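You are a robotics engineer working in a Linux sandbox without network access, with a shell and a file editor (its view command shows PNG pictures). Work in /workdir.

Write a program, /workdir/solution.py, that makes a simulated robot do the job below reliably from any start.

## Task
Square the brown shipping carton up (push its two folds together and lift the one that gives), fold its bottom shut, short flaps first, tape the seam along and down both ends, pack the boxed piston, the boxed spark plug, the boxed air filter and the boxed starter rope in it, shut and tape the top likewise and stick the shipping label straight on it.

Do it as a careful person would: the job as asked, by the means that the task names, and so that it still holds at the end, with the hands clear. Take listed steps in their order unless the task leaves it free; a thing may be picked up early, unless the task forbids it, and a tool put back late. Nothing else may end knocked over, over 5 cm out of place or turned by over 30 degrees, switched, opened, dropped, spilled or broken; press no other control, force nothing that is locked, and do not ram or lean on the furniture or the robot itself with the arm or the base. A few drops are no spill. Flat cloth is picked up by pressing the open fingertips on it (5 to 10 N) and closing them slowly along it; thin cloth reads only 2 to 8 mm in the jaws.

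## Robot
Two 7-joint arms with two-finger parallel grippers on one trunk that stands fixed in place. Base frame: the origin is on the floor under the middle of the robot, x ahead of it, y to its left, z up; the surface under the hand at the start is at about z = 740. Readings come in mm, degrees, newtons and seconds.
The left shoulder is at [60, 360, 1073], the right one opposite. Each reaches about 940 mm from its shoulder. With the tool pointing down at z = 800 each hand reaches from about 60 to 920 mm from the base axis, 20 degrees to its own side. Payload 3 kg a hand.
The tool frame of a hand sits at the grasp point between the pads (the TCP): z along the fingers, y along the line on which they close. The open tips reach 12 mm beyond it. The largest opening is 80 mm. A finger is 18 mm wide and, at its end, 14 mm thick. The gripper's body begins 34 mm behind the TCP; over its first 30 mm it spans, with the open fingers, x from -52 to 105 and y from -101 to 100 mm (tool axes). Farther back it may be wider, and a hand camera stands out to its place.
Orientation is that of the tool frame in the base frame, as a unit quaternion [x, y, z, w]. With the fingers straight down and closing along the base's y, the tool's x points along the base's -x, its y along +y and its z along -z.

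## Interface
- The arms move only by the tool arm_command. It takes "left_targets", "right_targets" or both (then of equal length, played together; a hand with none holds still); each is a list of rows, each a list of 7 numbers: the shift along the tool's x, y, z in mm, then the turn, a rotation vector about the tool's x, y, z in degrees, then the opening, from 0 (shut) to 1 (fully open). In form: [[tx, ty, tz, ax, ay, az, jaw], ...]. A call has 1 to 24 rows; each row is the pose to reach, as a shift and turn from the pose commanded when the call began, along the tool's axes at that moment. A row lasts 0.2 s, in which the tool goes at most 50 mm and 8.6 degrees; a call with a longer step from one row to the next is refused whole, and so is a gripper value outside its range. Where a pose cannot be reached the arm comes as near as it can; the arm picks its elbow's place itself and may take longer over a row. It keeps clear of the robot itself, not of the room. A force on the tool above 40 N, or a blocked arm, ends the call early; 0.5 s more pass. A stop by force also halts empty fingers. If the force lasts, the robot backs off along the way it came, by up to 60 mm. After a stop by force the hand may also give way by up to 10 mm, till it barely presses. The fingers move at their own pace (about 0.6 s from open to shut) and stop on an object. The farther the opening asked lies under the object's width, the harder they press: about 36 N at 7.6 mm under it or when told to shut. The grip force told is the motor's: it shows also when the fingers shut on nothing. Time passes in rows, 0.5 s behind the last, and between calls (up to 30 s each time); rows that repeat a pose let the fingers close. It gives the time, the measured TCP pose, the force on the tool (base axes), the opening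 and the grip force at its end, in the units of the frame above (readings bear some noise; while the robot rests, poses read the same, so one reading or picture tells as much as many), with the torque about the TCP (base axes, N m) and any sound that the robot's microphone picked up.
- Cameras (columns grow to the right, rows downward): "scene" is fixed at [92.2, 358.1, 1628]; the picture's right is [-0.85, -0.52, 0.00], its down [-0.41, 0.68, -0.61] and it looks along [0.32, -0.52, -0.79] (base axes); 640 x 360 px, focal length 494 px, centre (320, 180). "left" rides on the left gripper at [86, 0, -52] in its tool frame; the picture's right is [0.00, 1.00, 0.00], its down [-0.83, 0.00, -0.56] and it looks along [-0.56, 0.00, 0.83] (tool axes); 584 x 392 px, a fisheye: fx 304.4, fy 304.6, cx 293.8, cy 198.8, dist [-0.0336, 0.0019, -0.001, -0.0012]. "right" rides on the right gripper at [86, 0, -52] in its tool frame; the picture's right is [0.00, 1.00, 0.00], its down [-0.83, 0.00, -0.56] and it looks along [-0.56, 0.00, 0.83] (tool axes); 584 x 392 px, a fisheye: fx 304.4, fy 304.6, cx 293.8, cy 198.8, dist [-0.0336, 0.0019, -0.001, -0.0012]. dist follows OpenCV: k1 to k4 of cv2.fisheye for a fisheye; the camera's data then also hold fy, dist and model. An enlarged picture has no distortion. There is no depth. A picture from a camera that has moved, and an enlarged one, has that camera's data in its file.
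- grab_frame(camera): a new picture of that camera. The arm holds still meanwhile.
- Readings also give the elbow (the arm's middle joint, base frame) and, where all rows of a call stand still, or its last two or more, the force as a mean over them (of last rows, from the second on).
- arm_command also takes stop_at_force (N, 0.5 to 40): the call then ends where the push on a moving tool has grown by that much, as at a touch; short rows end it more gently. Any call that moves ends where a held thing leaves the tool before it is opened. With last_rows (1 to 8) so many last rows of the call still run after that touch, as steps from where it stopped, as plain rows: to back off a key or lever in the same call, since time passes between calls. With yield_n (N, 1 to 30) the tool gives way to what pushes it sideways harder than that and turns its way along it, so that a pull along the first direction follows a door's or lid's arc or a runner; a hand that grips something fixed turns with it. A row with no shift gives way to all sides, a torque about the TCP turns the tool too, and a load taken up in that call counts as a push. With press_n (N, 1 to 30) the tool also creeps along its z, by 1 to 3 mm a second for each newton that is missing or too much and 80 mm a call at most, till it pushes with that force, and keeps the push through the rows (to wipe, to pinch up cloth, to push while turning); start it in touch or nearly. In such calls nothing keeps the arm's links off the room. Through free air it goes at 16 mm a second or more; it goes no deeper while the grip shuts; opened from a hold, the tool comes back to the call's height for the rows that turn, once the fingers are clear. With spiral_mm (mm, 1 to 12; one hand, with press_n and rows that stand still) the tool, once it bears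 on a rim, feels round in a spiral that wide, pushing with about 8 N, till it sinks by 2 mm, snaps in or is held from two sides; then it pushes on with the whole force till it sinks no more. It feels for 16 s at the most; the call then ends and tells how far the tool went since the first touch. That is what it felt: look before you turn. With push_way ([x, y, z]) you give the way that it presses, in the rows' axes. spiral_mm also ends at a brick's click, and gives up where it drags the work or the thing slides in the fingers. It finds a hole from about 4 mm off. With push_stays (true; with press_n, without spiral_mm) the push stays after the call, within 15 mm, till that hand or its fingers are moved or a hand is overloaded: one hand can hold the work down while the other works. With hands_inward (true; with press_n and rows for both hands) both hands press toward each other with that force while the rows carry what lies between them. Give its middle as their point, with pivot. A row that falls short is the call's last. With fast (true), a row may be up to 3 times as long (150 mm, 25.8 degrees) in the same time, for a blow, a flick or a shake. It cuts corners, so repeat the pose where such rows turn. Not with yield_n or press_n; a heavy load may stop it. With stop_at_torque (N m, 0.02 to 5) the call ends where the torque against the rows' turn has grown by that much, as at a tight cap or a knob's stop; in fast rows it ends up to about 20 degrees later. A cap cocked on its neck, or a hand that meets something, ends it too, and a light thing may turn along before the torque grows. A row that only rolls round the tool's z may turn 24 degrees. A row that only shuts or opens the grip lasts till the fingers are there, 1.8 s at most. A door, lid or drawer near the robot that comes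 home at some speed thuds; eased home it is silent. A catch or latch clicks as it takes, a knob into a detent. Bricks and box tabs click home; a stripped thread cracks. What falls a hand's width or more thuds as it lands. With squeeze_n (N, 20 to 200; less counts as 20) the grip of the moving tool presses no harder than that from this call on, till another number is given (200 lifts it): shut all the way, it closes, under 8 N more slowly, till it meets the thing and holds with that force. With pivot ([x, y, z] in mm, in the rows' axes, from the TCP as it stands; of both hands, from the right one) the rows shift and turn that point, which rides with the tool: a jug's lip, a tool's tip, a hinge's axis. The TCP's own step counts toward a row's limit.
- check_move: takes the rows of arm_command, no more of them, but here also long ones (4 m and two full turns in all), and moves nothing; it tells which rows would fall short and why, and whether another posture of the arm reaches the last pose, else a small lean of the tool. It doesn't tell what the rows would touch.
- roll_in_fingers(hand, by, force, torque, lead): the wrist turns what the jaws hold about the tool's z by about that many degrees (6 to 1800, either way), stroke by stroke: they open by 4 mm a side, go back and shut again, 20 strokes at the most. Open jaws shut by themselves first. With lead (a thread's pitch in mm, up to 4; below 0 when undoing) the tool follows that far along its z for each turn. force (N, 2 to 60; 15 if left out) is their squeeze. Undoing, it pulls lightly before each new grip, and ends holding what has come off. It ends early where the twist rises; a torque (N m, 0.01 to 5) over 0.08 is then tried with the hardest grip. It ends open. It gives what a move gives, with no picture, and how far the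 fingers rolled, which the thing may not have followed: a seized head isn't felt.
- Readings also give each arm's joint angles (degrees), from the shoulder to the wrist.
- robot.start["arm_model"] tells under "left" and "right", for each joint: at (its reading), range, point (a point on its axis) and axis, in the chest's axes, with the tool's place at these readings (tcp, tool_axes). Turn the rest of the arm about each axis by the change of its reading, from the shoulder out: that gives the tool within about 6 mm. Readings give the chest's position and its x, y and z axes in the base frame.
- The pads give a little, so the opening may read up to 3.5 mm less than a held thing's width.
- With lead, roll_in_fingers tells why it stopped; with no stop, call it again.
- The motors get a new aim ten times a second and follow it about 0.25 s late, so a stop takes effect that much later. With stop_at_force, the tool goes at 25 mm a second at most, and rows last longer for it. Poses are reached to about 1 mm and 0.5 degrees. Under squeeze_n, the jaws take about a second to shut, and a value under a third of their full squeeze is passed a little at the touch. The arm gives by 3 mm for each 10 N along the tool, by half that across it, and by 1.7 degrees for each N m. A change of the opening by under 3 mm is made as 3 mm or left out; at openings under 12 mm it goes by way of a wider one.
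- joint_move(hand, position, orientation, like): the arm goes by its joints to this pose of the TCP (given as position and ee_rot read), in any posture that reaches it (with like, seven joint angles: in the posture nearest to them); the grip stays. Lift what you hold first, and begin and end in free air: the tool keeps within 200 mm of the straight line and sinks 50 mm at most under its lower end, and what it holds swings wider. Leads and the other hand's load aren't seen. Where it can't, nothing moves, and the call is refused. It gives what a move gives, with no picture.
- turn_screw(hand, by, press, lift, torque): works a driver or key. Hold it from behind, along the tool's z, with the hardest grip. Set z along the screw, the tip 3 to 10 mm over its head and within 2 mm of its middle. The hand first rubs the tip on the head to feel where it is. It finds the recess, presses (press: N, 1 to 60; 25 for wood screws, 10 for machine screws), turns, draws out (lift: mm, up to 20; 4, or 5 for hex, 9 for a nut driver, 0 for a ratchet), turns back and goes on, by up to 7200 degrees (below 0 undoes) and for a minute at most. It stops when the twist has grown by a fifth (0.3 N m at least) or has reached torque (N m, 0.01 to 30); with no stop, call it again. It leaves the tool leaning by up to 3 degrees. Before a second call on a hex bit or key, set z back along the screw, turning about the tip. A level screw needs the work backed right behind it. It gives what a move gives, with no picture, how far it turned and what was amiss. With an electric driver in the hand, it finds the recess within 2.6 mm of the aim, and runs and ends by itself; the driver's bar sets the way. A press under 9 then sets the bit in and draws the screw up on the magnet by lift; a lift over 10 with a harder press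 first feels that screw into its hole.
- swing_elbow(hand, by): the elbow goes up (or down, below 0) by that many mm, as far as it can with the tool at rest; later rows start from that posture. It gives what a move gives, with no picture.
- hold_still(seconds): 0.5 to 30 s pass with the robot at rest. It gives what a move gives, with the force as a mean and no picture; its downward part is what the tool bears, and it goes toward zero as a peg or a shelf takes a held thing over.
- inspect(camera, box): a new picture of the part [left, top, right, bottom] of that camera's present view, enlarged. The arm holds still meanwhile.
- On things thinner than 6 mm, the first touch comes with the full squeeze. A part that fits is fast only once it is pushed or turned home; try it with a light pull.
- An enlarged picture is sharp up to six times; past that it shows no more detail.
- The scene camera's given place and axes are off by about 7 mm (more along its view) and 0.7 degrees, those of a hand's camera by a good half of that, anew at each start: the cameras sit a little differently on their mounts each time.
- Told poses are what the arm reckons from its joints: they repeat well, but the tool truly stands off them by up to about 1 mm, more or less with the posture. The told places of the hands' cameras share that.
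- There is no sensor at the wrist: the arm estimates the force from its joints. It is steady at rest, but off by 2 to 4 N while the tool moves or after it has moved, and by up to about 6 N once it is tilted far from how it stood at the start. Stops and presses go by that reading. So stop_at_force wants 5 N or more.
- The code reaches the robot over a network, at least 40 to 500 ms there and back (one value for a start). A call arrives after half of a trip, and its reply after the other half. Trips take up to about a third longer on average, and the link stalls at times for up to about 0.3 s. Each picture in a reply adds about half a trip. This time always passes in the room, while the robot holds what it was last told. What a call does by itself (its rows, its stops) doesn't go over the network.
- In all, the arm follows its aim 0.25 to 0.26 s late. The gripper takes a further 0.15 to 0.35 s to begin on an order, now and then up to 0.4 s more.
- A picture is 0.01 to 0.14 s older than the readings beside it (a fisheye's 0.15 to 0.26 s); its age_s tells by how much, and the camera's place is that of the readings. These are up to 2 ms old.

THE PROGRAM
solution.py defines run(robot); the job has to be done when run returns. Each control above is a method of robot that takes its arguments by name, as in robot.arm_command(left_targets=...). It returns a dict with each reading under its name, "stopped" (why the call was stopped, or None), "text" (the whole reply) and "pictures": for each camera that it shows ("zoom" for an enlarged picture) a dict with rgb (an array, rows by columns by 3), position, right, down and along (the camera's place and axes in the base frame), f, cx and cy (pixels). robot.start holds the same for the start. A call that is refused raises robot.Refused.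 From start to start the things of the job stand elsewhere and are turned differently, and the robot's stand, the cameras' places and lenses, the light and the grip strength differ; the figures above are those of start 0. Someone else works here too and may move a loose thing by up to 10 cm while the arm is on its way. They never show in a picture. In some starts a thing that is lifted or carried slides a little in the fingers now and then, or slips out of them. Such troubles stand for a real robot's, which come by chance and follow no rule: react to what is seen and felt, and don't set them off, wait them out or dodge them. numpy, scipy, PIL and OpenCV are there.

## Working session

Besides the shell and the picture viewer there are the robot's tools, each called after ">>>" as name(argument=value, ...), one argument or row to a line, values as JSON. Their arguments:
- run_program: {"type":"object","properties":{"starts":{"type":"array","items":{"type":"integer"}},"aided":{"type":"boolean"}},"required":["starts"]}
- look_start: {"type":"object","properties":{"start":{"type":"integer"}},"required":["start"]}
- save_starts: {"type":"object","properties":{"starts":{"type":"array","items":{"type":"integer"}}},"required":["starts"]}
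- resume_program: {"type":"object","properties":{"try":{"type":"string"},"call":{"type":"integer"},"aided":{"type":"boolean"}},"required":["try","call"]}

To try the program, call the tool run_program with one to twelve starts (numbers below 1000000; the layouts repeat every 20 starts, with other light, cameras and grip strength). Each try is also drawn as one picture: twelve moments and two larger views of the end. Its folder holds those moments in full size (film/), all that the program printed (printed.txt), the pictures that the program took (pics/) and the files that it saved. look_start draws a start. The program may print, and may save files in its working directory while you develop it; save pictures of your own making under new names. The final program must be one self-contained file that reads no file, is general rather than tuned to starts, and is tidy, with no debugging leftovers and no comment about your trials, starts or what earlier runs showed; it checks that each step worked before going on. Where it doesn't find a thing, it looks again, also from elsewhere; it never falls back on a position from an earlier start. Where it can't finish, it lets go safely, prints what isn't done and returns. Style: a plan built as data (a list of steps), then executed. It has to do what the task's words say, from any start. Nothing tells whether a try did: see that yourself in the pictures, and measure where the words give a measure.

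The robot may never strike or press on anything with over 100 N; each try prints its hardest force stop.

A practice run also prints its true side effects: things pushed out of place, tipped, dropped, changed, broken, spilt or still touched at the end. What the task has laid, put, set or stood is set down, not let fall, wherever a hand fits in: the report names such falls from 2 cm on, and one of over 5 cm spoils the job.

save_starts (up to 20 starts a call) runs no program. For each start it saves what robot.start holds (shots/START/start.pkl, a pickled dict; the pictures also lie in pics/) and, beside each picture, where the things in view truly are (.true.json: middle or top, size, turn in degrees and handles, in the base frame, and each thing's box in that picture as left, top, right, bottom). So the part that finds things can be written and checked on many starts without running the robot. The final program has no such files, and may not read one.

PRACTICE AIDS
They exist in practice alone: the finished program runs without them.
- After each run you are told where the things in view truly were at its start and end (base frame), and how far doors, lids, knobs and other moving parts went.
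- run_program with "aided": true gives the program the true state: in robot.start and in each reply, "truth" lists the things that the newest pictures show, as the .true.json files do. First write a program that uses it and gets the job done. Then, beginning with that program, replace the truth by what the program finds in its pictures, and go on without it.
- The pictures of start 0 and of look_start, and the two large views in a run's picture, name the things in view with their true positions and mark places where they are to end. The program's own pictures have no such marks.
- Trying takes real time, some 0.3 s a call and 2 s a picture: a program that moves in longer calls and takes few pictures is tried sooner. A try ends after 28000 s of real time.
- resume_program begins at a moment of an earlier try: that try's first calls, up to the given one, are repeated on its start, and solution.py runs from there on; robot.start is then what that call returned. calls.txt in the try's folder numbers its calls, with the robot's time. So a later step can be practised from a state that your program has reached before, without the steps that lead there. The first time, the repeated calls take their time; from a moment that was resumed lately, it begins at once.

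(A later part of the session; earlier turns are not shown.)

View /workdir/runs/105_start1011/film.png

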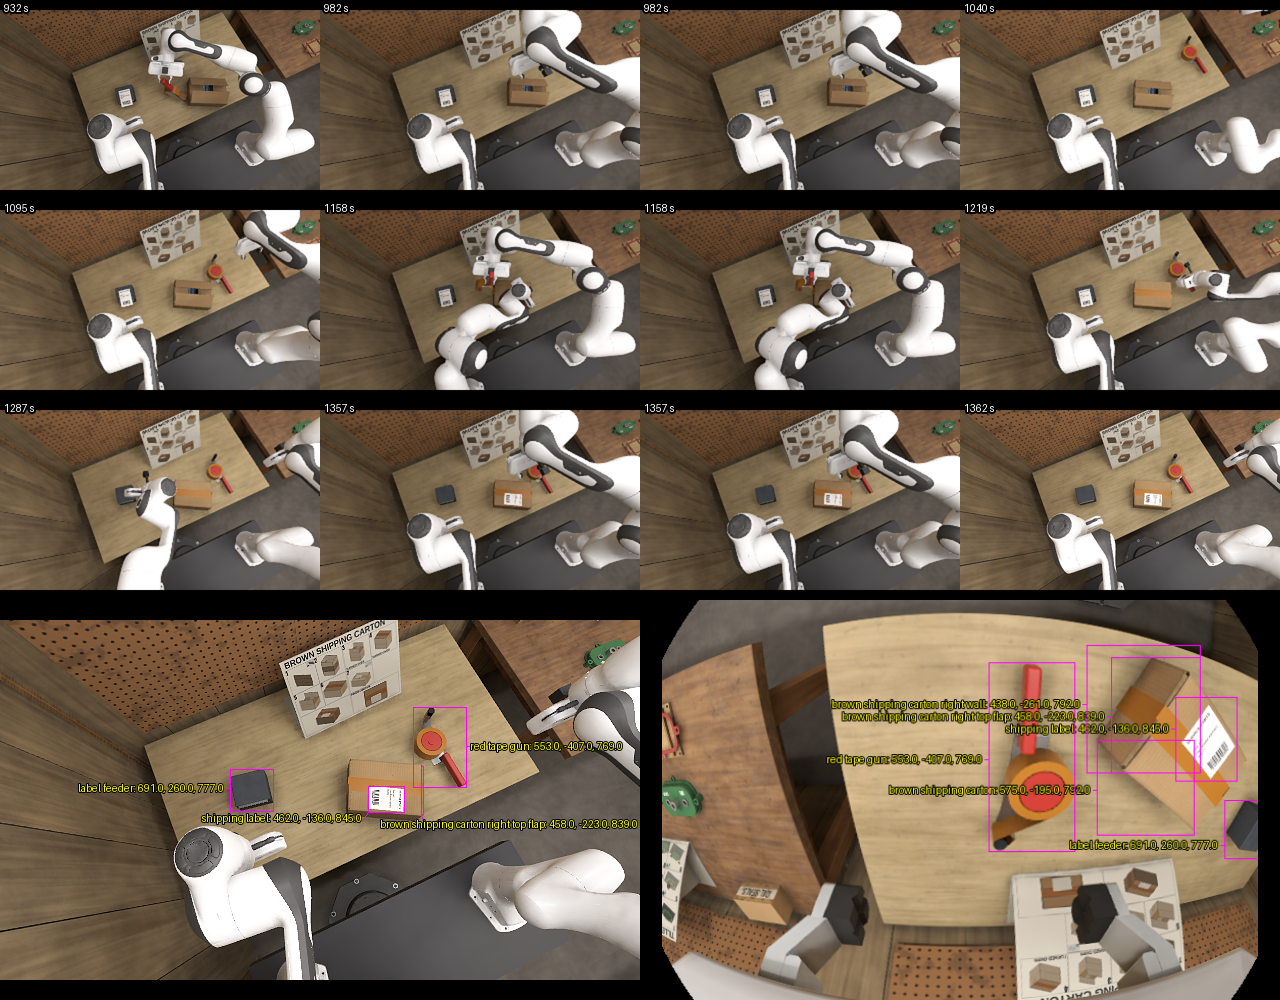

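```bash
cd /workdir; ls tmp/plan.py 2>/dev/null; src/mk >/dev/null; dev/mall 200 > tmp/mall.txt 2>&1; grep -c . tmp/mall.txt; grep '!!' tmp/mall.txt | cut -c1-200 | head -20; tail -3 tmp/mall.txt | cut -c1-200; python3 tmp/ends.py 103
```

```text
20
17 e380 t1033 c417 cpu45 [ 494. -177.]276>[0. 0.]260 L[83] berth[ 515. -190.] L[83]
18 e380 t1037 c415 cpu42 [ 565. -215.]282>[-45. -45.]254 L[83] berth[ 515. -190.] L[83]
19 e380 t1057 c423 cpu41 [ 600. -174.]253>[-15. -15.]272 L[83] berth[ 515. -190.] DRAG starter rope L[83]
```

View /workdir/tmp/a.png

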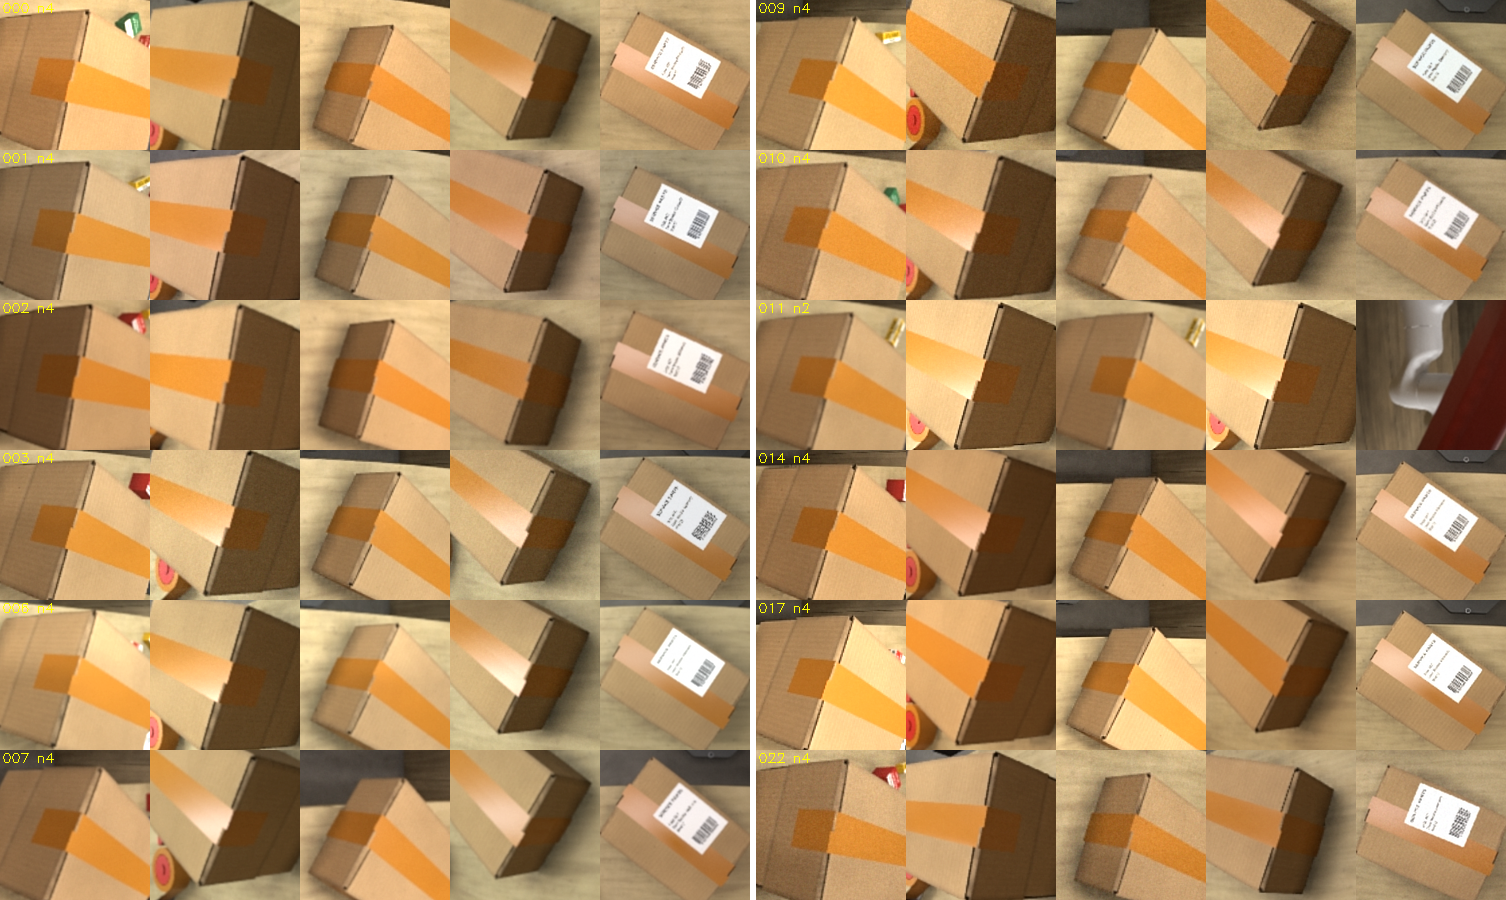

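```bash
cd /workdir; cp -r src tmp/src_106; src/mk -f; cp solution.py tmp/sol_106.py; awk 'length>150' solution.py | wc -l
```

```text
ok 1800 lines
6
```

>>> run_program(
  starts=[1104,1105,1108,1112,1113,1115,1116,1118,1119,1111,1102,1107],
)

```text
start 1104: the program ran to its end; ended at 1194 s after 536 calls; force stops 0; side effects: none; picture: runs/106_start1104/film.png
truly, at the start (base frame, mm): brown shipping carton middle [589.0, -122.0, 742.0], turned -97.0 degrees; boxed piston middle [440.0, 63.0, 768.0], turned 103.0 degrees; brown shipping carton inside top [544.0, -117.0, 828.0], turned -97.0 degrees; boxed spark plug middle [629.0, 345.0, 753.0], turned -25.0 degrees; boxed air filter middle [636.0, 242.0, 757.0], turned 171.0 degrees; boxed starter rope middle [528.0, 167.0, 755.0], turned 108.0 degrees; shipping label middle [710.0, 98.0, 815.0], turned -94.0 degrees; brown shipping carton back wall middle [569.0, -291.0, 752.0], turned to 178.0 degrees (shut 90.0, open 0.0); brown shipping carton back bottom flap middle [476.0, -280.0, 752.0], turned to 0.0 degrees (shut 90.0, open 0.0); brown shipping carton left wall middle [593.0, -87.0, 749.0], turned to 2.0 degrees (shut 90.0, open 0.0); brown shipping carton front bottom flap middle [495.0, -111.0, 742.0], turned to 0.0 degrees (shut 90.0, open 0.0); brown shipping carton left bottom flap middle [503.0, -77.0, 749.0], turned to 0.0 degrees (shut 90.0, open 0.0); brown shipping carton back top flap middle [663.0, -302.0, 752.0], turned to 0.0 degrees (shut 90.0, open 0.0); brown shipping carton front top flap middle [682.0, -133.0, 742.0], turned to 0.0 degrees (shut 90.0, open 0.0); brown shipping carton left top flap middle [682.0, -97.0, 749.0], turned to 0.0 degrees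 (shut 90.0, open 0.0); label feeder middle [736.0, 96.0, 777.0], turned -94.0 degrees
truly, at the end (base frame, mm): brown shipping carton middle [585.0, -234.0, 792.0], turned -125.0 degrees; shipping label middle [475.0, -162.0, 845.0], turned 145.0 degrees; brown shipping carton right top flap middle [465.0, -250.0, 839.0], turned to 90.9 degrees (shut 90.0, open 0.0); brown shipping carton right wall middle [442.0, -286.0, 792.0], turned to 87.8 degrees (shut 90.0, open 0.0); red tape gun middle [602.0, -510.0, 769.0], turned 0.0 degrees; brown shipping carton front top flap middle [549.0, -209.0, 843.0], turned to 90.2 degrees (shut 90.0, open 0.0)
truly, parts that move: brown shipping carton back wall turns from 90 (shut) to 0 (open) degrees: 178 at the start, 45 to 178 on the way, 92.2 at the end; brown shipping carton back bottom flap turns from 90 (shut) to 0 (open) degrees: 0 at the start, -1.5 to 90.3 on the way, 90 at the end; brown shipping carton left wall turns from 90 (shut) to 0 (open) degrees: 2 at the start, 2 to 135 on the way, 87.8 at the end; brown shipping carton front bottom flap turns from 90 (shut) to 0 (open) degrees: 0 at the start, -1.5 to 90.3 on the way, 90 at the end; brown shipping carton left bottom flap turns from 90 (shut) to 0 (open) degrees: 0 at the start, -0.1 to 152.8 on the way, 89.7 at the end; brown shipping carton back top flap turns from 90 (shut) to 0 (open) degrees: 0 at the start, -3 to 90.3 on the way, 90.2 at the end; brown shipping carton front top flap turns from 90 (shut) to 0 (open) degrees: 0 at the start, -2.6 to 90.3 on the way, 90.2 at the end; brown shipping carton left top flap turns from 90 (shut) to 0 (open) degrees: 0 at the start, -0.1 to 154.5 on the way, 90.5 at the end
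The carton is packed, taped and labelled.

start 1105: the program ran to its end; ended at 1206 s after 549 calls; force stops 0; side effects: none; picture: runs/106_start1105/film.png
truly, at the start (base frame, mm): brown shipping carton middle [390.0, -67.0, 742.0], turned -90.0 degrees; boxed piston middle [473.0, 143.0, 768.0], turned -25.0 degrees; brown shipping carton inside top [345.0, -67.0, 828.0], turned -90.0 degrees; boxed spark plug middle [376.0, 122.0, 753.0], turned 89.0 degrees; boxed air filter middle [414.0, 241.0, 757.0], turned -115.0 degrees; boxed starter rope middle [507.0, 383.0, 755.0], turned -95.0 degrees; shipping label middle [657.0, 142.0, 815.0], turned -54.0 degrees; carton leaflet middle [785.0, -230.0, 873.0], turned -96.0 degrees; brown shipping carton back top flap middle [483.0, -237.0, 752.0], turned to 0.0 degrees (shut 90.0, open 0.0); brown shipping carton right top flap middle [479.0, -272.0, 745.0], turned to -0.0 degrees (shut 90.0, open 0.0); label feeder middle [678.0, 157.0, 777.0], turned -54.0 degrees; brown shipping carton front top flap middle [484.0, -67.0, 742.0], turned to 0.0 degrees (shut 90.0, open 0.0); red tape gun middle [494.0, -456.0, 769.0], turned 2.0 degrees; brown shipping carton left top flap middle [480.0, -32.0, 749.0], turned to 0.0 degrees (shut 90.0, open 0.0); brown shipping carton back wall middle [389.0, -237.0, 752.0], turned to 178.0 degrees (shut 90.0, open 0.0); brown shipping carton right wall middle [389.0, -272.0, 745.0], turned to 2.0 degrees (shut 90.0, open 0.0)
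truly, at the end (base frame, mm): brown shipping carton middle [547.0, -238.0, 792.0], turned -119.0 degrees; shipping label middle [434.0, -179.0, 845.0], turned 151.0 degrees; red tape gun middle [498.0, -460.0, 769.0], turned 0.0 degrees; brown shipping carton right top flap middle [430.0, -267.0, 839.0], turned to 90.8 degrees (shut 90.0, open 0.0); brown shipping carton right wall middle [411.0, -305.0, 792.0], turned to 87.8 degrees (shut 90.0, open 0.0); brown shipping carton front top flap middle [509.0, -217.0, 843.0], turned to 90.2 degrees (shut 90.0, open 0.0); brown shipping carton back top flap middle [430.0, -180.0, 843.0], turned to 90.2 degrees (shut 90.0, open 0.0)
truly, parts that move: brown shipping carton back top flap turns from 90 (shut) to 0 (open) degrees: 0 at the start, -3.1 to 90.3 on the way, 90.2 at the end; brown shipping carton right top flap turns from 90 (shut) to 0 (open) degrees: -0 at the start, -0 to 157.2 on the way, 90.8 at the end; brown shipping carton front top flap turns from 90 (shut) to 0 (open) degrees: 0 at the start, -2.4 to 90.4 on the way, 90.2 at the end; brown shipping carton left top flap turns from 90 (shut) to 0 (open) degrees: 0 at the start, -0.3 to 156.9 on the way, 93 at the end; brown shipping carton back wall turns from 90 (shut) to 0 (open) degrees: 178 at the start, 45 to 178 on the way, 92.2 at the end; brown shipping carton right wall turns from 90 (shut) to 0 (open) degrees: 2 at the start, 2 to 135 on the way, 87.8 at the end; brown shipping carton right bottom flap turns from 90 (shut) to 0 (open) degrees: -0 at the start, -0 to 157 on the way, 89.7 at the end; brown shipping carton back bottom flap turns from 90 (shut) to 0 (open) degrees: 0 at the start, -1.5 to 90.3 on the way, 90 at the end
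The carton is packed, taped and labelled.

start 1108: the program ran to its end; ended at 1239 s after 546 calls; force stops 0; side effects: none; picture: runs/106_start1108/film.png
truly, at the start (base frame, mm): brown shipping carton middle [483.0, -115.0, 742.0], turned -98.0 degrees; boxed piston middle [358.0, 124.0, 768.0], turned -129.0 degrees; brown shipping carton inside top [439.0, -109.0, 828.0], turned -98.0 degrees; boxed spark plug middle [373.0, 234.0, 753.0], turned -138.0 degrees; boxed air filter middle [535.0, 256.0, 757.0], turned 11.0 degrees; boxed starter rope middle [506.0, 74.0, 755.0], turned 97.0 degrees; shipping label middle [654.0, 141.0, 815.0], turned -59.0 degrees; brown shipping carton left wall middle [488.0, -81.0, 749.0], turned to 2.0 degrees (shut 90.0, open 0.0); brown shipping carton front top flap middle [576.0, -129.0, 742.0], turned to 0.0 degrees (shut 90.0, open 0.0); brown shipping carton back wall middle [458.0, -284.0, 752.0], turned to 178.0 degrees (shut 90.0, open 0.0); label feeder middle [677.0, 154.0, 777.0], turned -59.0 degrees; brown shipping carton left top flap middle [577.0, -94.0, 749.0], turned to 0.0 degrees (shut 90.0, open 0.0); brown shipping carton back top flap middle [551.0, -297.0, 752.0], turned to 0.0 degrees (shut 90.0, open 0.0); brown shipping carton front bottom flap middle [390.0, -102.0, 742.0], turned to 0.0 degrees (shut 90.0, open 0.0); brown shipping carton left bottom flap middle [399.0, -68.0, 749.0], turned to 0.0 degrees (shut 90.0, open 0.0); brown shipping carton back bottom flap middle [365.0, -270.0, 752.0], turned to 0.0 degrees (shut 90.0, open 0.0)
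truly, at the end (base frame, mm): brown shipping carton middle [549.0, -237.0, 792.0], turned -120.0 degrees; shipping label middle [435.0, -175.0, 845.0], turned 151.0 degrees; red tape gun middle [498.0, -510.0, 769.0], turned 1.0 degrees; brown shipping carton right top flap middle [432.0, -264.0, 839.0], turned to 90.5 degrees (shut 90.0, open 0.0); brown shipping carton right wall middle [412.0, -303.0, 792.0], turned to 87.8 degrees (shut 90.0, open 0.0); brown shipping carton front top flap middle [512.0, -215.0, 843.0], turned to 90.2 degrees (shut 90.0, open 0.0); brown shipping carton back top flap middle [433.0, -178.0, 843.0], turned to 90.2 degrees (shut 90.0, open 0.0)
truly, parts that move: brown shipping carton left wall turns from 90 (shut) to 0 (open) degrees: 2 at the start, 2 to 135 on the way, 87.8 at the end; brown shipping carton front top flap turns from 90 (shut) to 0 (open) degrees: 0 at the start, -2.1 to 90.3 on the way, 90.2 at the end; brown shipping carton back wall turns from 90 (shut) to 0 (open) degrees: 178 at the start, 45 to 178 on the way, 92.2 at the end; brown shipping carton left top flap turns from 90 (shut) to 0 (open) degrees: 0 at the start, -0.3 to 153.1 on the way, 89.9 at the end; brown shipping carton back top flap turns from 90 (shut) to 0 (open) degrees: 0 at the start, -2.2 to 90.3 on the way, 90.2 at the end; brown shipping carton front bottom flap turns from 90 (shut) to 0 (open) degrees: 0 at the start, -1.5 to 90.3 on the way, 90 at the end; brown shipping carton left bottom flap turns from 90 (shut) to 0 (open) degrees: 0 at the start, -0.3 to 154 on the way, 89.7 at the end; brown shipping carton back bottom flap turns from 90 (shut) to 0 (open) degrees: 0 at the start, -1.3 to 90.3 on the way, 90 at the end
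The carton is packed, taped and labelled.

start 1112: the program ran to its end; ended at 1255 s after 565 calls; force stops 0; side effects: none; picture: runs/106_start1112/film.png
truly, at the start (base frame, mm): brown shipping carton middle [526.0, -108.0, 742.0], turned -63.0 degrees; boxed piston middle [702.0, 281.0, 768.0], turned 49.0 degrees; brown shipping carton inside top [486.0, -128.0, 828.0], turned -63.0 degrees; boxed spark plug middle [425.0, 104.0, 753.0], turned 106.0 degrees; boxed air filter middle [627.0, 197.0, 757.0], turned -174.0 degrees; boxed starter rope middle [506.0, 104.0, 755.0], turned 100.0 degrees; shipping label middle [733.0, 150.0, 815.0], turned -77.0 degrees; brown shipping carton back bottom flap middle [519.0, -302.0, 752.0], turned to 0.0 degrees (shut 90.0, open 0.0); brown shipping carton back wall middle [602.0, -260.0, 752.0], turned to 178.0 degrees (shut 90.0, open 0.0); brown shipping carton back top flap middle [686.0, -218.0, 752.0], turned to 0.0 degrees (shut 90.0, open 0.0); label feeder middle [758.0, 156.0, 777.0], turned -77.0 degrees; red tape gun middle [594.0, -506.0, 769.0], turned 2.0 degrees; brown shipping carton front bottom flap middle [442.0, -150.0, 742.0], turned to 0.0 degrees (shut 90.0, open 0.0); brown shipping carton left bottom flap middle [430.0, -117.0, 749.0], turned to 0.0 degrees (shut 90.0, open 0.0); brown shipping carton left wall middle [510.0, -77.0, 749.0], turned to 2.0 degrees (shut 90.0, open 0.0); brown shipping carton front top flap middle [610.0, -66.0, 742.0], turned to 0.0 degrees (shut 90.0, open 0.0)
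truly, at the end (base frame, mm): brown shipping carton middle [584.0, -234.0, 792.0], turned -124.0 degrees; shipping label middle [475.0, -166.0, 845.0], turned 145.0 degrees; brown shipping carton right top flap middle [465.0, -252.0, 839.0], turned to 90.2 degrees (shut 90.0, open 0.0); brown shipping carton right wall middle [442.0, -289.0, 792.0], turned to 87.8 degrees (shut 90.0, open 0.0); red tape gun middle [599.0, -508.0, 769.0], turned 1.0 degrees; brown shipping carton front top flap middle [548.0, -210.0, 843.0], turned to 90.2 degrees (shut 90.0, open 0.0)
truly, parts that move: brown shipping carton back bottom flap turns from 90 (shut) to 0 (open) degrees: 0 at the start, -1.4 to 90.3 on the way, 90 at the end; brown shipping carton back wall turns from 90 (shut) to 0 (open) degrees: 178 at the start, 45 to 178 on the way, 92.2 at the end; brown shipping carton back top flap turns from 90 (shut) to 0 (open) degrees: 0 at the start, -3.4 to 90.3 on the way, 90.2 at the end; brown shipping carton front bottom flap turns from 90 (shut) to 0 (open) degrees: 0 at the start, -1.5 to 90.3 on the way, 90 at the end; brown shipping carton left bottom flap turns from 90 (shut) to 0 (open) degrees: 0 at the start, -0.1 to 153.6 on the way, 89.7 at the end; brown shipping carton left wall turns from 90 (shut) to 0 (open) degrees: 2 at the start, 2 to 135 on the way, 87.8 at the end; brown shipping carton front top flap turns from 90 (shut) to 0 (open) degrees: 0 at the start, -2.3 to 90.3 on the way, 90.2 at the end; brown shipping carton left top flap turns from 90 (shut) to 0 (open) degrees: 0 at the start, -0.2 to 155.5 on the way, 91.4 at the end
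The carton is packed, taped and labelled.

start 1113: the program ran to its end; ended at 1288 s after 621 calls; force stops 0; side effects: none; picture: runs/106_start1113/film.png
truly, at the start (base frame, mm): brown shipping carton middle [580.0, -95.0, 742.0], turned -90.0 degrees; boxed piston middle [519.0, 248.0, 768.0], turned -150.0 degrees; brown shipping carton inside top [535.0, -95.0, 828.0], turned -90.0 degrees; boxed spark plug middle [625.0, 142.0, 753.0], turned -115.0 degrees; boxed air filter middle [640.0, 289.0, 757.0], turned -136.0 degrees; boxed starter rope middle [502.0, 122.0, 755.0], turned 109.0 degrees; shipping label middle [720.0, 150.0, 815.0], turned -90.0 degrees; brown shipping carton back wall middle [580.0, -265.0, 752.0], turned to 178.0 degrees (shut 90.0, open 0.0); brown shipping carton back bottom flap middle [486.0, -265.0, 752.0], turned to 0.0 degrees (shut 90.0, open 0.0); brown shipping carton front bottom flap middle [486.0, -95.0, 742.0], turned to 0.0 degrees (shut 90.0, open 0.0); brown shipping carton left wall middle [580.0, -60.0, 749.0], turned to 2.0 degrees (shut 90.0, open 0.0); brown shipping carton back top flap middle [674.0, -265.0, 752.0], turned to 0.0 degrees (shut 90.0, open 0.0); brown shipping carton left bottom flap middle [490.0, -60.0, 749.0], turned to 0.0 degrees (shut 90.0, open 0.0); brown shipping carton front top flap middle [674.0, -95.0, 742.0], turned to 0.0 degrees (shut 90.0, open 0.0); label feeder middle [746.0, 150.0, 777.0], turned -90.0 degrees; brown shipping carton left top flap middle [670.0, -60.0, 749.0], turned to 0.0 degrees (shut 90.0, open 0.0)
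truly, at the end (base frame, mm): brown shipping carton middle [584.0, -228.0, 792.0], turned -125.0 degrees; shipping label middle [475.0, -155.0, 845.0], turned 145.0 degrees; brown shipping carton right top flap middle [465.0, -244.0, 839.0], turned to 90.0 degrees (shut 90.0, open 0.0); red tape gun middle [593.0, -524.0, 769.0], turned 6.0 degrees; brown shipping carton right wall middle [442.0, -280.0, 792.0], turned to 87.8 degrees (shut 90.0, open 0.0); brown shipping carton front top flap middle [549.0, -203.0, 843.0], turned to 90.2 degrees (shut 90.0, open 0.0)
truly, parts that move: brown shipping carton back wall turns from 90 (shut) to 0 (open) degrees: 178 at the start, 45 to 178 on the way, 92.2 at the end; brown shipping carton back bottom flap turns from 90 (shut) to 0 (open) degrees: 0 at the start, -1.5 to 90.3 on the way, 90 at the end; brown shipping carton front bottom flap turns from 90 (shut) to 0 (open) degrees: 0 at the start, -1.5 to 90.3 on the way, 90 at the end; brown shipping carton left wall turns from 90 (shut) to 0 (open) degrees: 2 at the start, 2 to 135 on the way, 87.8 at the end; brown shipping carton back top flap turns from 90 (shut) to 0 (open) degrees: 0 at the start, -3.8 to 90.3 on the way, 90.2 at the end; brown shipping carton left bottom flap turns from 90 (shut) to 0 (open) degrees: 0 at the start, -0.2 to 154.7 on the way, 89.7 at the end; brown shipping carton front top flap turns from 90 (shut) to 0 (open) degrees: 0 at the start, -2.4 to 90.3 on the way, 90.2 at the end; brown shipping carton left top flap turns from 90 (shut) to 0 (open) degrees: 0 at the start, -0.3 to 154.2 on the way, 89.9 at the end
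Trying to pack the spark plug: stopped in row 6 (left hand): the held thing left the tool; the commanded pose is now the measured one.
Trying to pack the spark plug: the spark plug is not in the carton.
Trying to pack the air filter: stopped in row 4 (left hand): the held thing left the tool; the commanded pose is now the measured one.
Trying to pack the air filter: the air filter is not in the carton.
Trying to tape the top: stopped in row 4 (right hand): the held thing left the tool; the commanded pose is now the measured one.
Trying to tape the top: the seam is not taped.
The carton is packed, taped and labelled.

start 1115: the program ran to its end; ended at 1230 s after 551 calls; force stops 0; side effects: none; picture: runs/106_start1115/film.png
truly, at the start (base frame, mm): brown shipping carton middle [558.0, -82.0, 742.0], turned -103.0 degrees; boxed piston middle [438.0, 133.0, 768.0], turned -67.0 degrees; brown shipping carton inside top [514.0, -72.0, 828.0], turned -103.0 degrees; boxed spark plug middle [655.0, 300.0, 753.0], turned 103.0 degrees; boxed air filter middle [556.0, 242.0, 757.0], turned -158.0 degrees; boxed starter rope middle [542.0, 113.0, 755.0], turned -68.0 degrees; shipping label middle [760.0, 175.0, 815.0], turned -74.0 degrees; brown shipping carton back top flap middle [611.0, -268.0, 752.0], turned to 0.0 degrees (shut 90.0, open 0.0); brown shipping carton front top flap middle [649.0, -103.0, 742.0], turned to 0.0 degrees (shut 90.0, open 0.0); brown shipping carton left top flap middle [653.0, -68.0, 749.0], turned to 0.0 degrees (shut 90.0, open 0.0); brown shipping carton back wall middle [520.0, -247.0, 752.0], turned to 178.0 degrees (shut 90.0, open 0.0); brown shipping carton left wall middle [566.0, -48.0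, 749.0], turned to 2.0 degrees (shut 90.0, open 0.0); brown shipping carton back bottom flap middle [428.0, -227.0, 752.0], turned to 0.0 degrees (shut 90.0, open 0.0); brown shipping carton front bottom flap middle [466.0, -61.0, 742.0], turned to 0.0 degrees (shut 90.0, open 0.0); brown shipping carton left bottom flap middle [478.0, -28.0, 749.0], turned to 0.0 degrees (shut 90.0, open 0.0); carton leaflet middle [936.0, -284.0, 873.0], turned -87.0 degrees
truly, at the end (base frame, mm): brown shipping carton middle [580.0, -237.0, 792.0], turned -128.0 degrees; shipping label middle [473.0, -158.0, 845.0], turned 142.0 degrees; brown shipping carton right top flap middle [460.0, -247.0, 839.0], turned to 90.4 degrees (shut 90.0, open 0.0); brown shipping carton right wall middle [434.0, -282.0, 792.0], turned to 87.7 degrees (shut 90.0, open 0.0); red tape gun middle [603.0, -457.0, 769.0], turned 1.0 degrees; brown shipping carton front top flap middle [546.0, -210.0, 843.0], turned to 90.2 degrees (shut 90.0, open 0.0)
truly, parts that move: brown shipping carton back top flap turns from 90 (shut) to 0 (open) degrees: 0 at the start, -3.7 to 90.3 on the way, 90.2 at the end; brown shipping carton front top flap turns from 90 (shut) to 0 (open) degrees: 0 at the start, -3.1 to 90.3 on the way, 90.2 at the end; brown shipping carton left top flap turns from 90 (shut) to 0 (open) degrees: 0 at the start, -0.3 to 155 on the way, 91.8 at the end; brown shipping carton back wall turns from 90 (shut) to 0 (open) degrees: 178 at the start, 45 to 178 on the way, 92.3 at the end; brown shipping carton left wall turns from 90 (shut) to 0 (open) degrees: 2 at the start, 2 to 135 on the way, 87.7 at the end; brown shipping carton back bottom flap turns from 90 (shut) to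 0 (open) degrees: 0 at the start, -1.5 to 90.3 on the way, 90 at the end; brown shipping carton front bottom flap turns from 90 (shut) to 0 (open) degrees: 0 at the start, -1.2 to 90.3 on the way, 90 at the end; brown shipping carton left bottom flap turns from 90 (shut) to 0 (open) degrees: 0 at the start, -0.3 to 156.1 on the way, 89.7 at the end
The carton is packed, taped and labelled.

start 1116: the program ran to its end; ended at 1226 s after 551 calls; force stops 0; side effects: none; picture: runs/106_start1116/film.png
truly, at the start (base frame, mm): brown shipping carton middle [429.0, -137.0, 742.0], turned -95.0 degrees; boxed piston middle [339.0, 64.0, 768.0], turned -28.0 degrees; brown shipping carton inside top [385.0, -133.0, 828.0], turned -95.0 degrees; boxed spark plug middle [332.0, 168.0, 753.0], turned 100.0 degrees; boxed air filter middle [539.0, 292.0, 757.0], turned -178.0 degrees; boxed starter rope middle [482.0, 113.0, 755.0], turned 58.0 degrees; shipping label middle [686.0, 93.0, 815.0], turned -66.0 degrees; brown shipping carton back top flap middle [508.0, -315.0, 752.0], turned to 0.0 degrees (shut 90.0, open 0.0); brown shipping carton back wall middle [414.0, -306.0, 752.0], turned to 178.0 degrees (shut 90.0, open 0.0); brown shipping carton front top flap middle [523.0, -145.0, 742.0], turned to 0.0 degrees (shut 90.0, open 0.0); brown shipping carton left top flap middle [522.0, -110.0, 749.0], turned to 0.0 degrees (shut 90.0, open 0.0); brown shipping carton left wall middle [433.0, -102.0, 749.0], turned to 2.0 degrees (shut 90.0, open 0.0); brown shipping carton back bottom flap middle [321.0, -298.0, 752.0], turned to 0.0 degrees (shut 90.0, open 0.0); brown shipping carton front bottom flap middle [336.0, -129.0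, 742.0], turned to 0.0 degrees (shut 90.0, open 0.0); carton leaflet middle [807.0, -297.0, 873.0], turned -80.0 degrees; brown shipping carton left bottom flap middle [343.0, -94.0, 749.0], turned to 0.0 degrees (shut 90.0, open 0.0)
truly, at the end (base frame, mm): brown shipping carton middle [552.0, -236.0, 792.0], turned -121.0 degrees; shipping label middle [439.0, -171.0, 845.0], turned 149.0 degrees; red tape gun middle [500.0, -509.0, 769.0], turned 0.0 degrees; brown shipping carton right top flap middle [434.0, -262.0, 838.0], turned to 91.5 degrees (shut 90.0, open 0.0); brown shipping carton right wall middle [413.0, -300.0, 792.0], turned to 87.8 degrees (shut 90.0, open 0.0); brown shipping carton front top flap middle [515.0, -214.0, 843.0], turned to 90.2 degrees (shut 90.0, open 0.0); brown shipping carton back top flap middle [436.0, -175.0, 843.0], turned to 90.2 degrees (shut 90.0, open 0.0)
truly, parts that move: brown shipping carton back top flap turns from 90 (shut) to 0 (open) degrees: 0 at the start, -3.8 to 90.3 on the way, 90.2 at the end; brown shipping carton back wall turns from 90 (shut) to 0 (open) degrees: 178 at the start, 45 to 178 on the way, 92.2 at the end; brown shipping carton front top flap turns from 90 (shut) to 0 (open) degrees: 0 at the start, -2.8 to 90.3 on the way, 90.2 at the end; brown shipping carton left top flap turns from 90 (shut) to 0 (open) degrees: 0 at the start, -0.3 to 154 on the way, 90.5 at the end; brown shipping carton left wall turns from 90 (shut) to 0 (open) degrees: 2 at the start, 2 to 135 on the way, 87.8 at the end; brown shipping carton back bottom flap turns from 90 (shut) to 0 (open) degrees: 0 at the start, -1.4 to 90.3 on the way, 90 at the end; brown shipping carton front bottom flap turns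 from 90 (shut) to 0 (open) degrees: 0 at the start, -1.4 to 90.3 on the way, 90 at the end; brown shipping carton left bottom flap turns from 90 (shut) to 0 (open) degrees: 0 at the start, -0.4 to 153.6 on the way, 89.7 at the end
The carton is packed, taped and labelled.

start 1118: the program ran to its end; ended at 1265 s after 567 calls; force stops 0; side effects: none; picture: runs/106_start1118/film.png
truly, at the start (base frame, mm): brown shipping carton middle [547.0, -132.0, 742.0], turned -78.0 degrees; boxed piston middle [510.0, 48.0, 768.0], turned 49.0 degrees; brown shipping carton inside top [504.0, -141.0, 828.0], turned -78.0 degrees; boxed spark plug middle [432.0, 210.0, 753.0], turned 66.0 degrees; boxed air filter middle [686.0, 247.0, 757.0], turned 5.0 degrees; boxed starter rope middle [636.0, 109.0, 755.0], turned -129.0 degrees; shipping label middle [752.0, 130.0, 815.0], turned -95.0 degrees; brown shipping carton back wall middle [582.0, -298.0, 752.0], turned to 178.0 degrees (shut 90.0, open 0.0); brown shipping carton back top flap middle [674.0, -278.0, 752.0], turned to 0.0 degrees (shut 90.0, open 0.0); brown shipping carton front top flap middle [639.0, -112.0, 742.0], turned to 0.0 degrees (shut 90.0, open 0.0); brown shipping carton left wall middle [540.0, -97.0, 749.0], turned to 2.0 degrees (shut 90.0, open 0.0); brown shipping carton back bottom flap middle [491.0, -317.0, 752.0], turned to 0.0 degrees (shut 90.0, open 0.0); brown shipping carton left top flap middle [628.0, -79.0, 749.0], turned to 0.0 degrees (shut 90.0, open 0.0); brown shipping carton front bottom flap middle [455.0, -151.0, 742.0], turned to 0.0 degrees (shut 90.0, open 0.0); brown shipping carton left bottom flap middle [452.0, -116.0, 749.0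], turned to 0.0 degrees (shut 90.0, open 0.0); label feeder middle [778.0, 127.0, 777.0], turned -95.0 degrees
truly, at the end (base frame, mm): brown shipping carton middle [579.0, -236.0, 792.0], turned -126.0 degrees; shipping label middle [471.0, -163.0, 845.0], turned 144.0 degrees; brown shipping carton right top flap middle [460.0, -251.0, 839.0], turned to 90.6 degrees (shut 90.0, open 0.0); red tape gun middle [600.0, -511.0, 769.0], turned 1.0 degrees; brown shipping carton right wall middle [436.0, -287.0, 792.0], turned to 87.8 degrees (shut 90.0, open 0.0); brown shipping carton front top flap middle [544.0, -210.0, 843.0], turned to 90.2 degrees (shut 90.0, open 0.0)
truly, parts that move: brown shipping carton back wall turns from 90 (shut) to 0 (open) degrees: 178 at the start, 45 to 178 on the way, 92.2 at the end; brown shipping carton back top flap turns from 90 (shut) to 0 (open) degrees: 0 at the start, -2.9 to 90.3 on the way, 90.2 at the end; brown shipping carton front top flap turns from 90 (shut) to 0 (open) degrees: 0 at the start, -2.8 to 90.3 on the way, 90.2 at the end; brown shipping carton left wall turns from 90 (shut) to 0 (open) degrees: 2 at the start, 2 to 135 on the way, 87.8 at the end; brown shipping carton back bottom flap turns from 90 (shut) to 0 (open) degrees: 0 at the start, -1.5 to 90.3 on the way, 90 at the end; brown shipping carton left top flap turns from 90 (shut) to 0 (open) degrees: 0 at the start, -0.2 to 156.1 on the way, 92.1 at the end; brown shipping carton front bottom flap turns from 90 (shut) to 0 (open) degrees: 0 at the start, -1.6 to 90.3 on the way, 90 at the end; brown shipping carton left bottom flap turns from 90 (shut) to 0 (open) degrees: 0 at the start, -0.1 to 153.6 on the way, 89.7 at the end
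Trying to pack the air filter: the air filter is no longer where it was.
Trying to pack the air filter: the air filter is not in the carton.
The carton is packed, taped and labelled.

start 1119: the program ran to its end; ended at 1266 s after 611 calls; force stops 7, the hardest at 55 N; side effects: none; picture: runs/106_start1119/film.png
truly, at the start (base frame, mm): brown shipping carton middle [625.0, -93.0, 742.0], turned -107.0 degrees; boxed piston middle [496.0, 128.0, 768.0], turned 58.0 degrees; brown shipping carton inside top [582.0, -80.0, 828.0], turned -107.0 degrees; boxed spark plug middle [448.0, 313.0, 753.0], turned -64.0 degrees; boxed air filter middle [547.0, 308.0, 757.0], turned 109.0 degrees; boxed starter rope middle [579.0, 135.0, 755.0], turned -175.0 degrees; shipping label middle [676.0, 148.0, 815.0], turned -105.0 degrees; brown shipping carton back wall middle [576.0, -256.0, 752.0], turned to 178.0 degrees (shut 90.0, open 0.0); brown shipping carton back bottom flap middle [487.0, -229.0, 752.0], turned to 0.0 degrees (shut 90.0, open 0.0); brown shipping carton back top flap middle [666.0, -282.0, 752.0], turned to 0.0 degrees (shut 90.0, open 0.0); brown shipping carton right wall middle [566.0, -289.0, 745.0], turned to 2.0 degrees (shut 90.0, open 0.0); brown shipping carton left wall middle [635.0, -59.0, 749.0], turned to 2.0 degrees (shut 90.0, open 0.0); brown shipping carton front bottom flap middle [535.0, -66.0, 742.0], turned to 0.0 degrees (shut 90.0, open 0.0); label feeder middle [701.0, 141.0, 777.0], turned -105.0 degrees; brown shipping carton front top flap middle [715.0, -120.0, 742.0], turned to 0.0 degrees (shut 90.0, open 0.0); brown shipping carton right bottom flap middle [480.0, -263.0, 745.0],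 turned to -0.0 degrees (shut 90.0, open 0.0)
truly, at the end (base frame, mm): brown shipping carton middle [628.0, -254.0, 792.0], turned -122.0 degrees; boxed air filter middle [588.0, -228.0, 786.0], turned 148.0 degrees; boxed starter rope middle [525.0, -181.0, 814.0], turned 58.0 degrees; shipping label middle [676.0, 148.0, 815.0], turned -105.0 degrees; brown shipping carton right top flap middle [510.0, -277.0, 840.0], turned to 88.9 degrees (shut 90.0, open 0.0); brown shipping carton right wall middle [488.0, -314.0, 792.0], turned to 87.8 degrees (shut 90.0, open 0.0); red tape gun middle [597.0, -507.0, 769.0], turned 1.0 degrees; brown shipping carton front top flap middle [627.0, -254.0, 886.0], turned to 0.7 degrees (shut 90.0, open 0.0); brown shipping carton back top flap middle [478.0, -168.0, 886.0], turned to 1.2 degrees (shut 90.0, open 0.0)
truly, parts that move: brown shipping carton back wall turns from 90 (shut) to 0 (open) degrees: 178 at the start, 45 to 178 on the way, 92.2 at the end; brown shipping carton back bottom flap turns from 90 (shut) to 0 (open) degrees: 0 at the start, -1.5 to 90.3 on the way, 90 at the end; brown shipping carton back top flap turns from 90 (shut) to 0 (open) degrees: 0 at the start, -3.7 to 6.2 on the way, 1.2 at the end; brown shipping carton right wall turns from 90 (shut) to 0 (open) degrees: 2 at the start, 2 to 135 on the way, 87.8 at the end; brown shipping carton left wall turns from 90 (shut) to 0 (open) degrees: 2 at the start, 2 to 135 on the way, 87.8 at the end; brown shipping carton front bottom flap turns from 90 (shut) to 0 (open) degrees: 0 at the start, -1.6 to 90.3 on the way, 90 at the end; brown shipping carton front top flap turns from 90 (shut) to 0 (open) degrees: 0 at the start, -2.3 to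 6.1 on the way, 0.7 at the end; brown shipping carton right bottom flap turns from 90 (shut) to 0 (open) degrees: -0 at the start, -0 to 157.2 on the way, 89.7 at the end
Trying to pack the spark plug: stopped in row 5 (left hand): the held thing left the tool; the commanded pose is now the measured one.
Trying to pack the spark plug: the spark plug is not in the carton.
Trying to fold the second short top flap: stopped in row 17 (right hand): the force on the tool passed its limit at 48 N (the readings are from after the stop); the commanded pose is now the measured one.
Trying to fold the first long top flap: stopped in row 4 (right hand): the force on the tool passed its limit at 50 N (the readings are from after the stop); the commanded pose is now the measured one.
Trying to fold the first long top flap: the flap stands at 0 degrees.
Trying to fold the first long top flap: stopped in row 4 (right hand): the force on the tool passed its limit at 51 N (the readings are from after the stop); the commanded pose is now the measured one.
Trying to fold the first long top flap: the flap stands at 0 degrees.
Trying to fold the first long top flap: stopped in row 3 (right hand): the force on the tool passed its limit at 46 N (the readings are from after the stop); the commanded pose is now the measured one.
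Trying to fold the first long top flap: the flap stands at 0 degrees.
Trying to fold the first long top flap: stopped in row 4 (right hand): the force on the tool passed its limit at 55 N (the readings are from after the stop); the commanded pose is now the measured one.
Trying to fold the first long top flap: the flap stands at 0 degrees.
Trying to fold the first long top flap: stopped in row 4 (right hand): the force on the tool passed its limit at 50 N (the readings are from after the stop); the commanded pose is now the measured one.
Trying to fold the first long top flap: the flap stands at 0 degrees.
Trying to fold the first long top flap: stopped in row 4 (right hand): the force on the tool passed its limit at 53 N (the readings are from after the stop); the commanded pose is now the measured one.
Trying to fold the first long top flap: the flap stands at 0 degrees.
Not done: fold the first long top flap; fold the second long top flap; tape the top; have the tape gun back in its place; lay the label on; press the label down; clear the hands.

start 1111: the program ran to its end; ended at 1382 s after 640 calls; force stops 0; side effects: none; picture: runs/106_start1111/film.png
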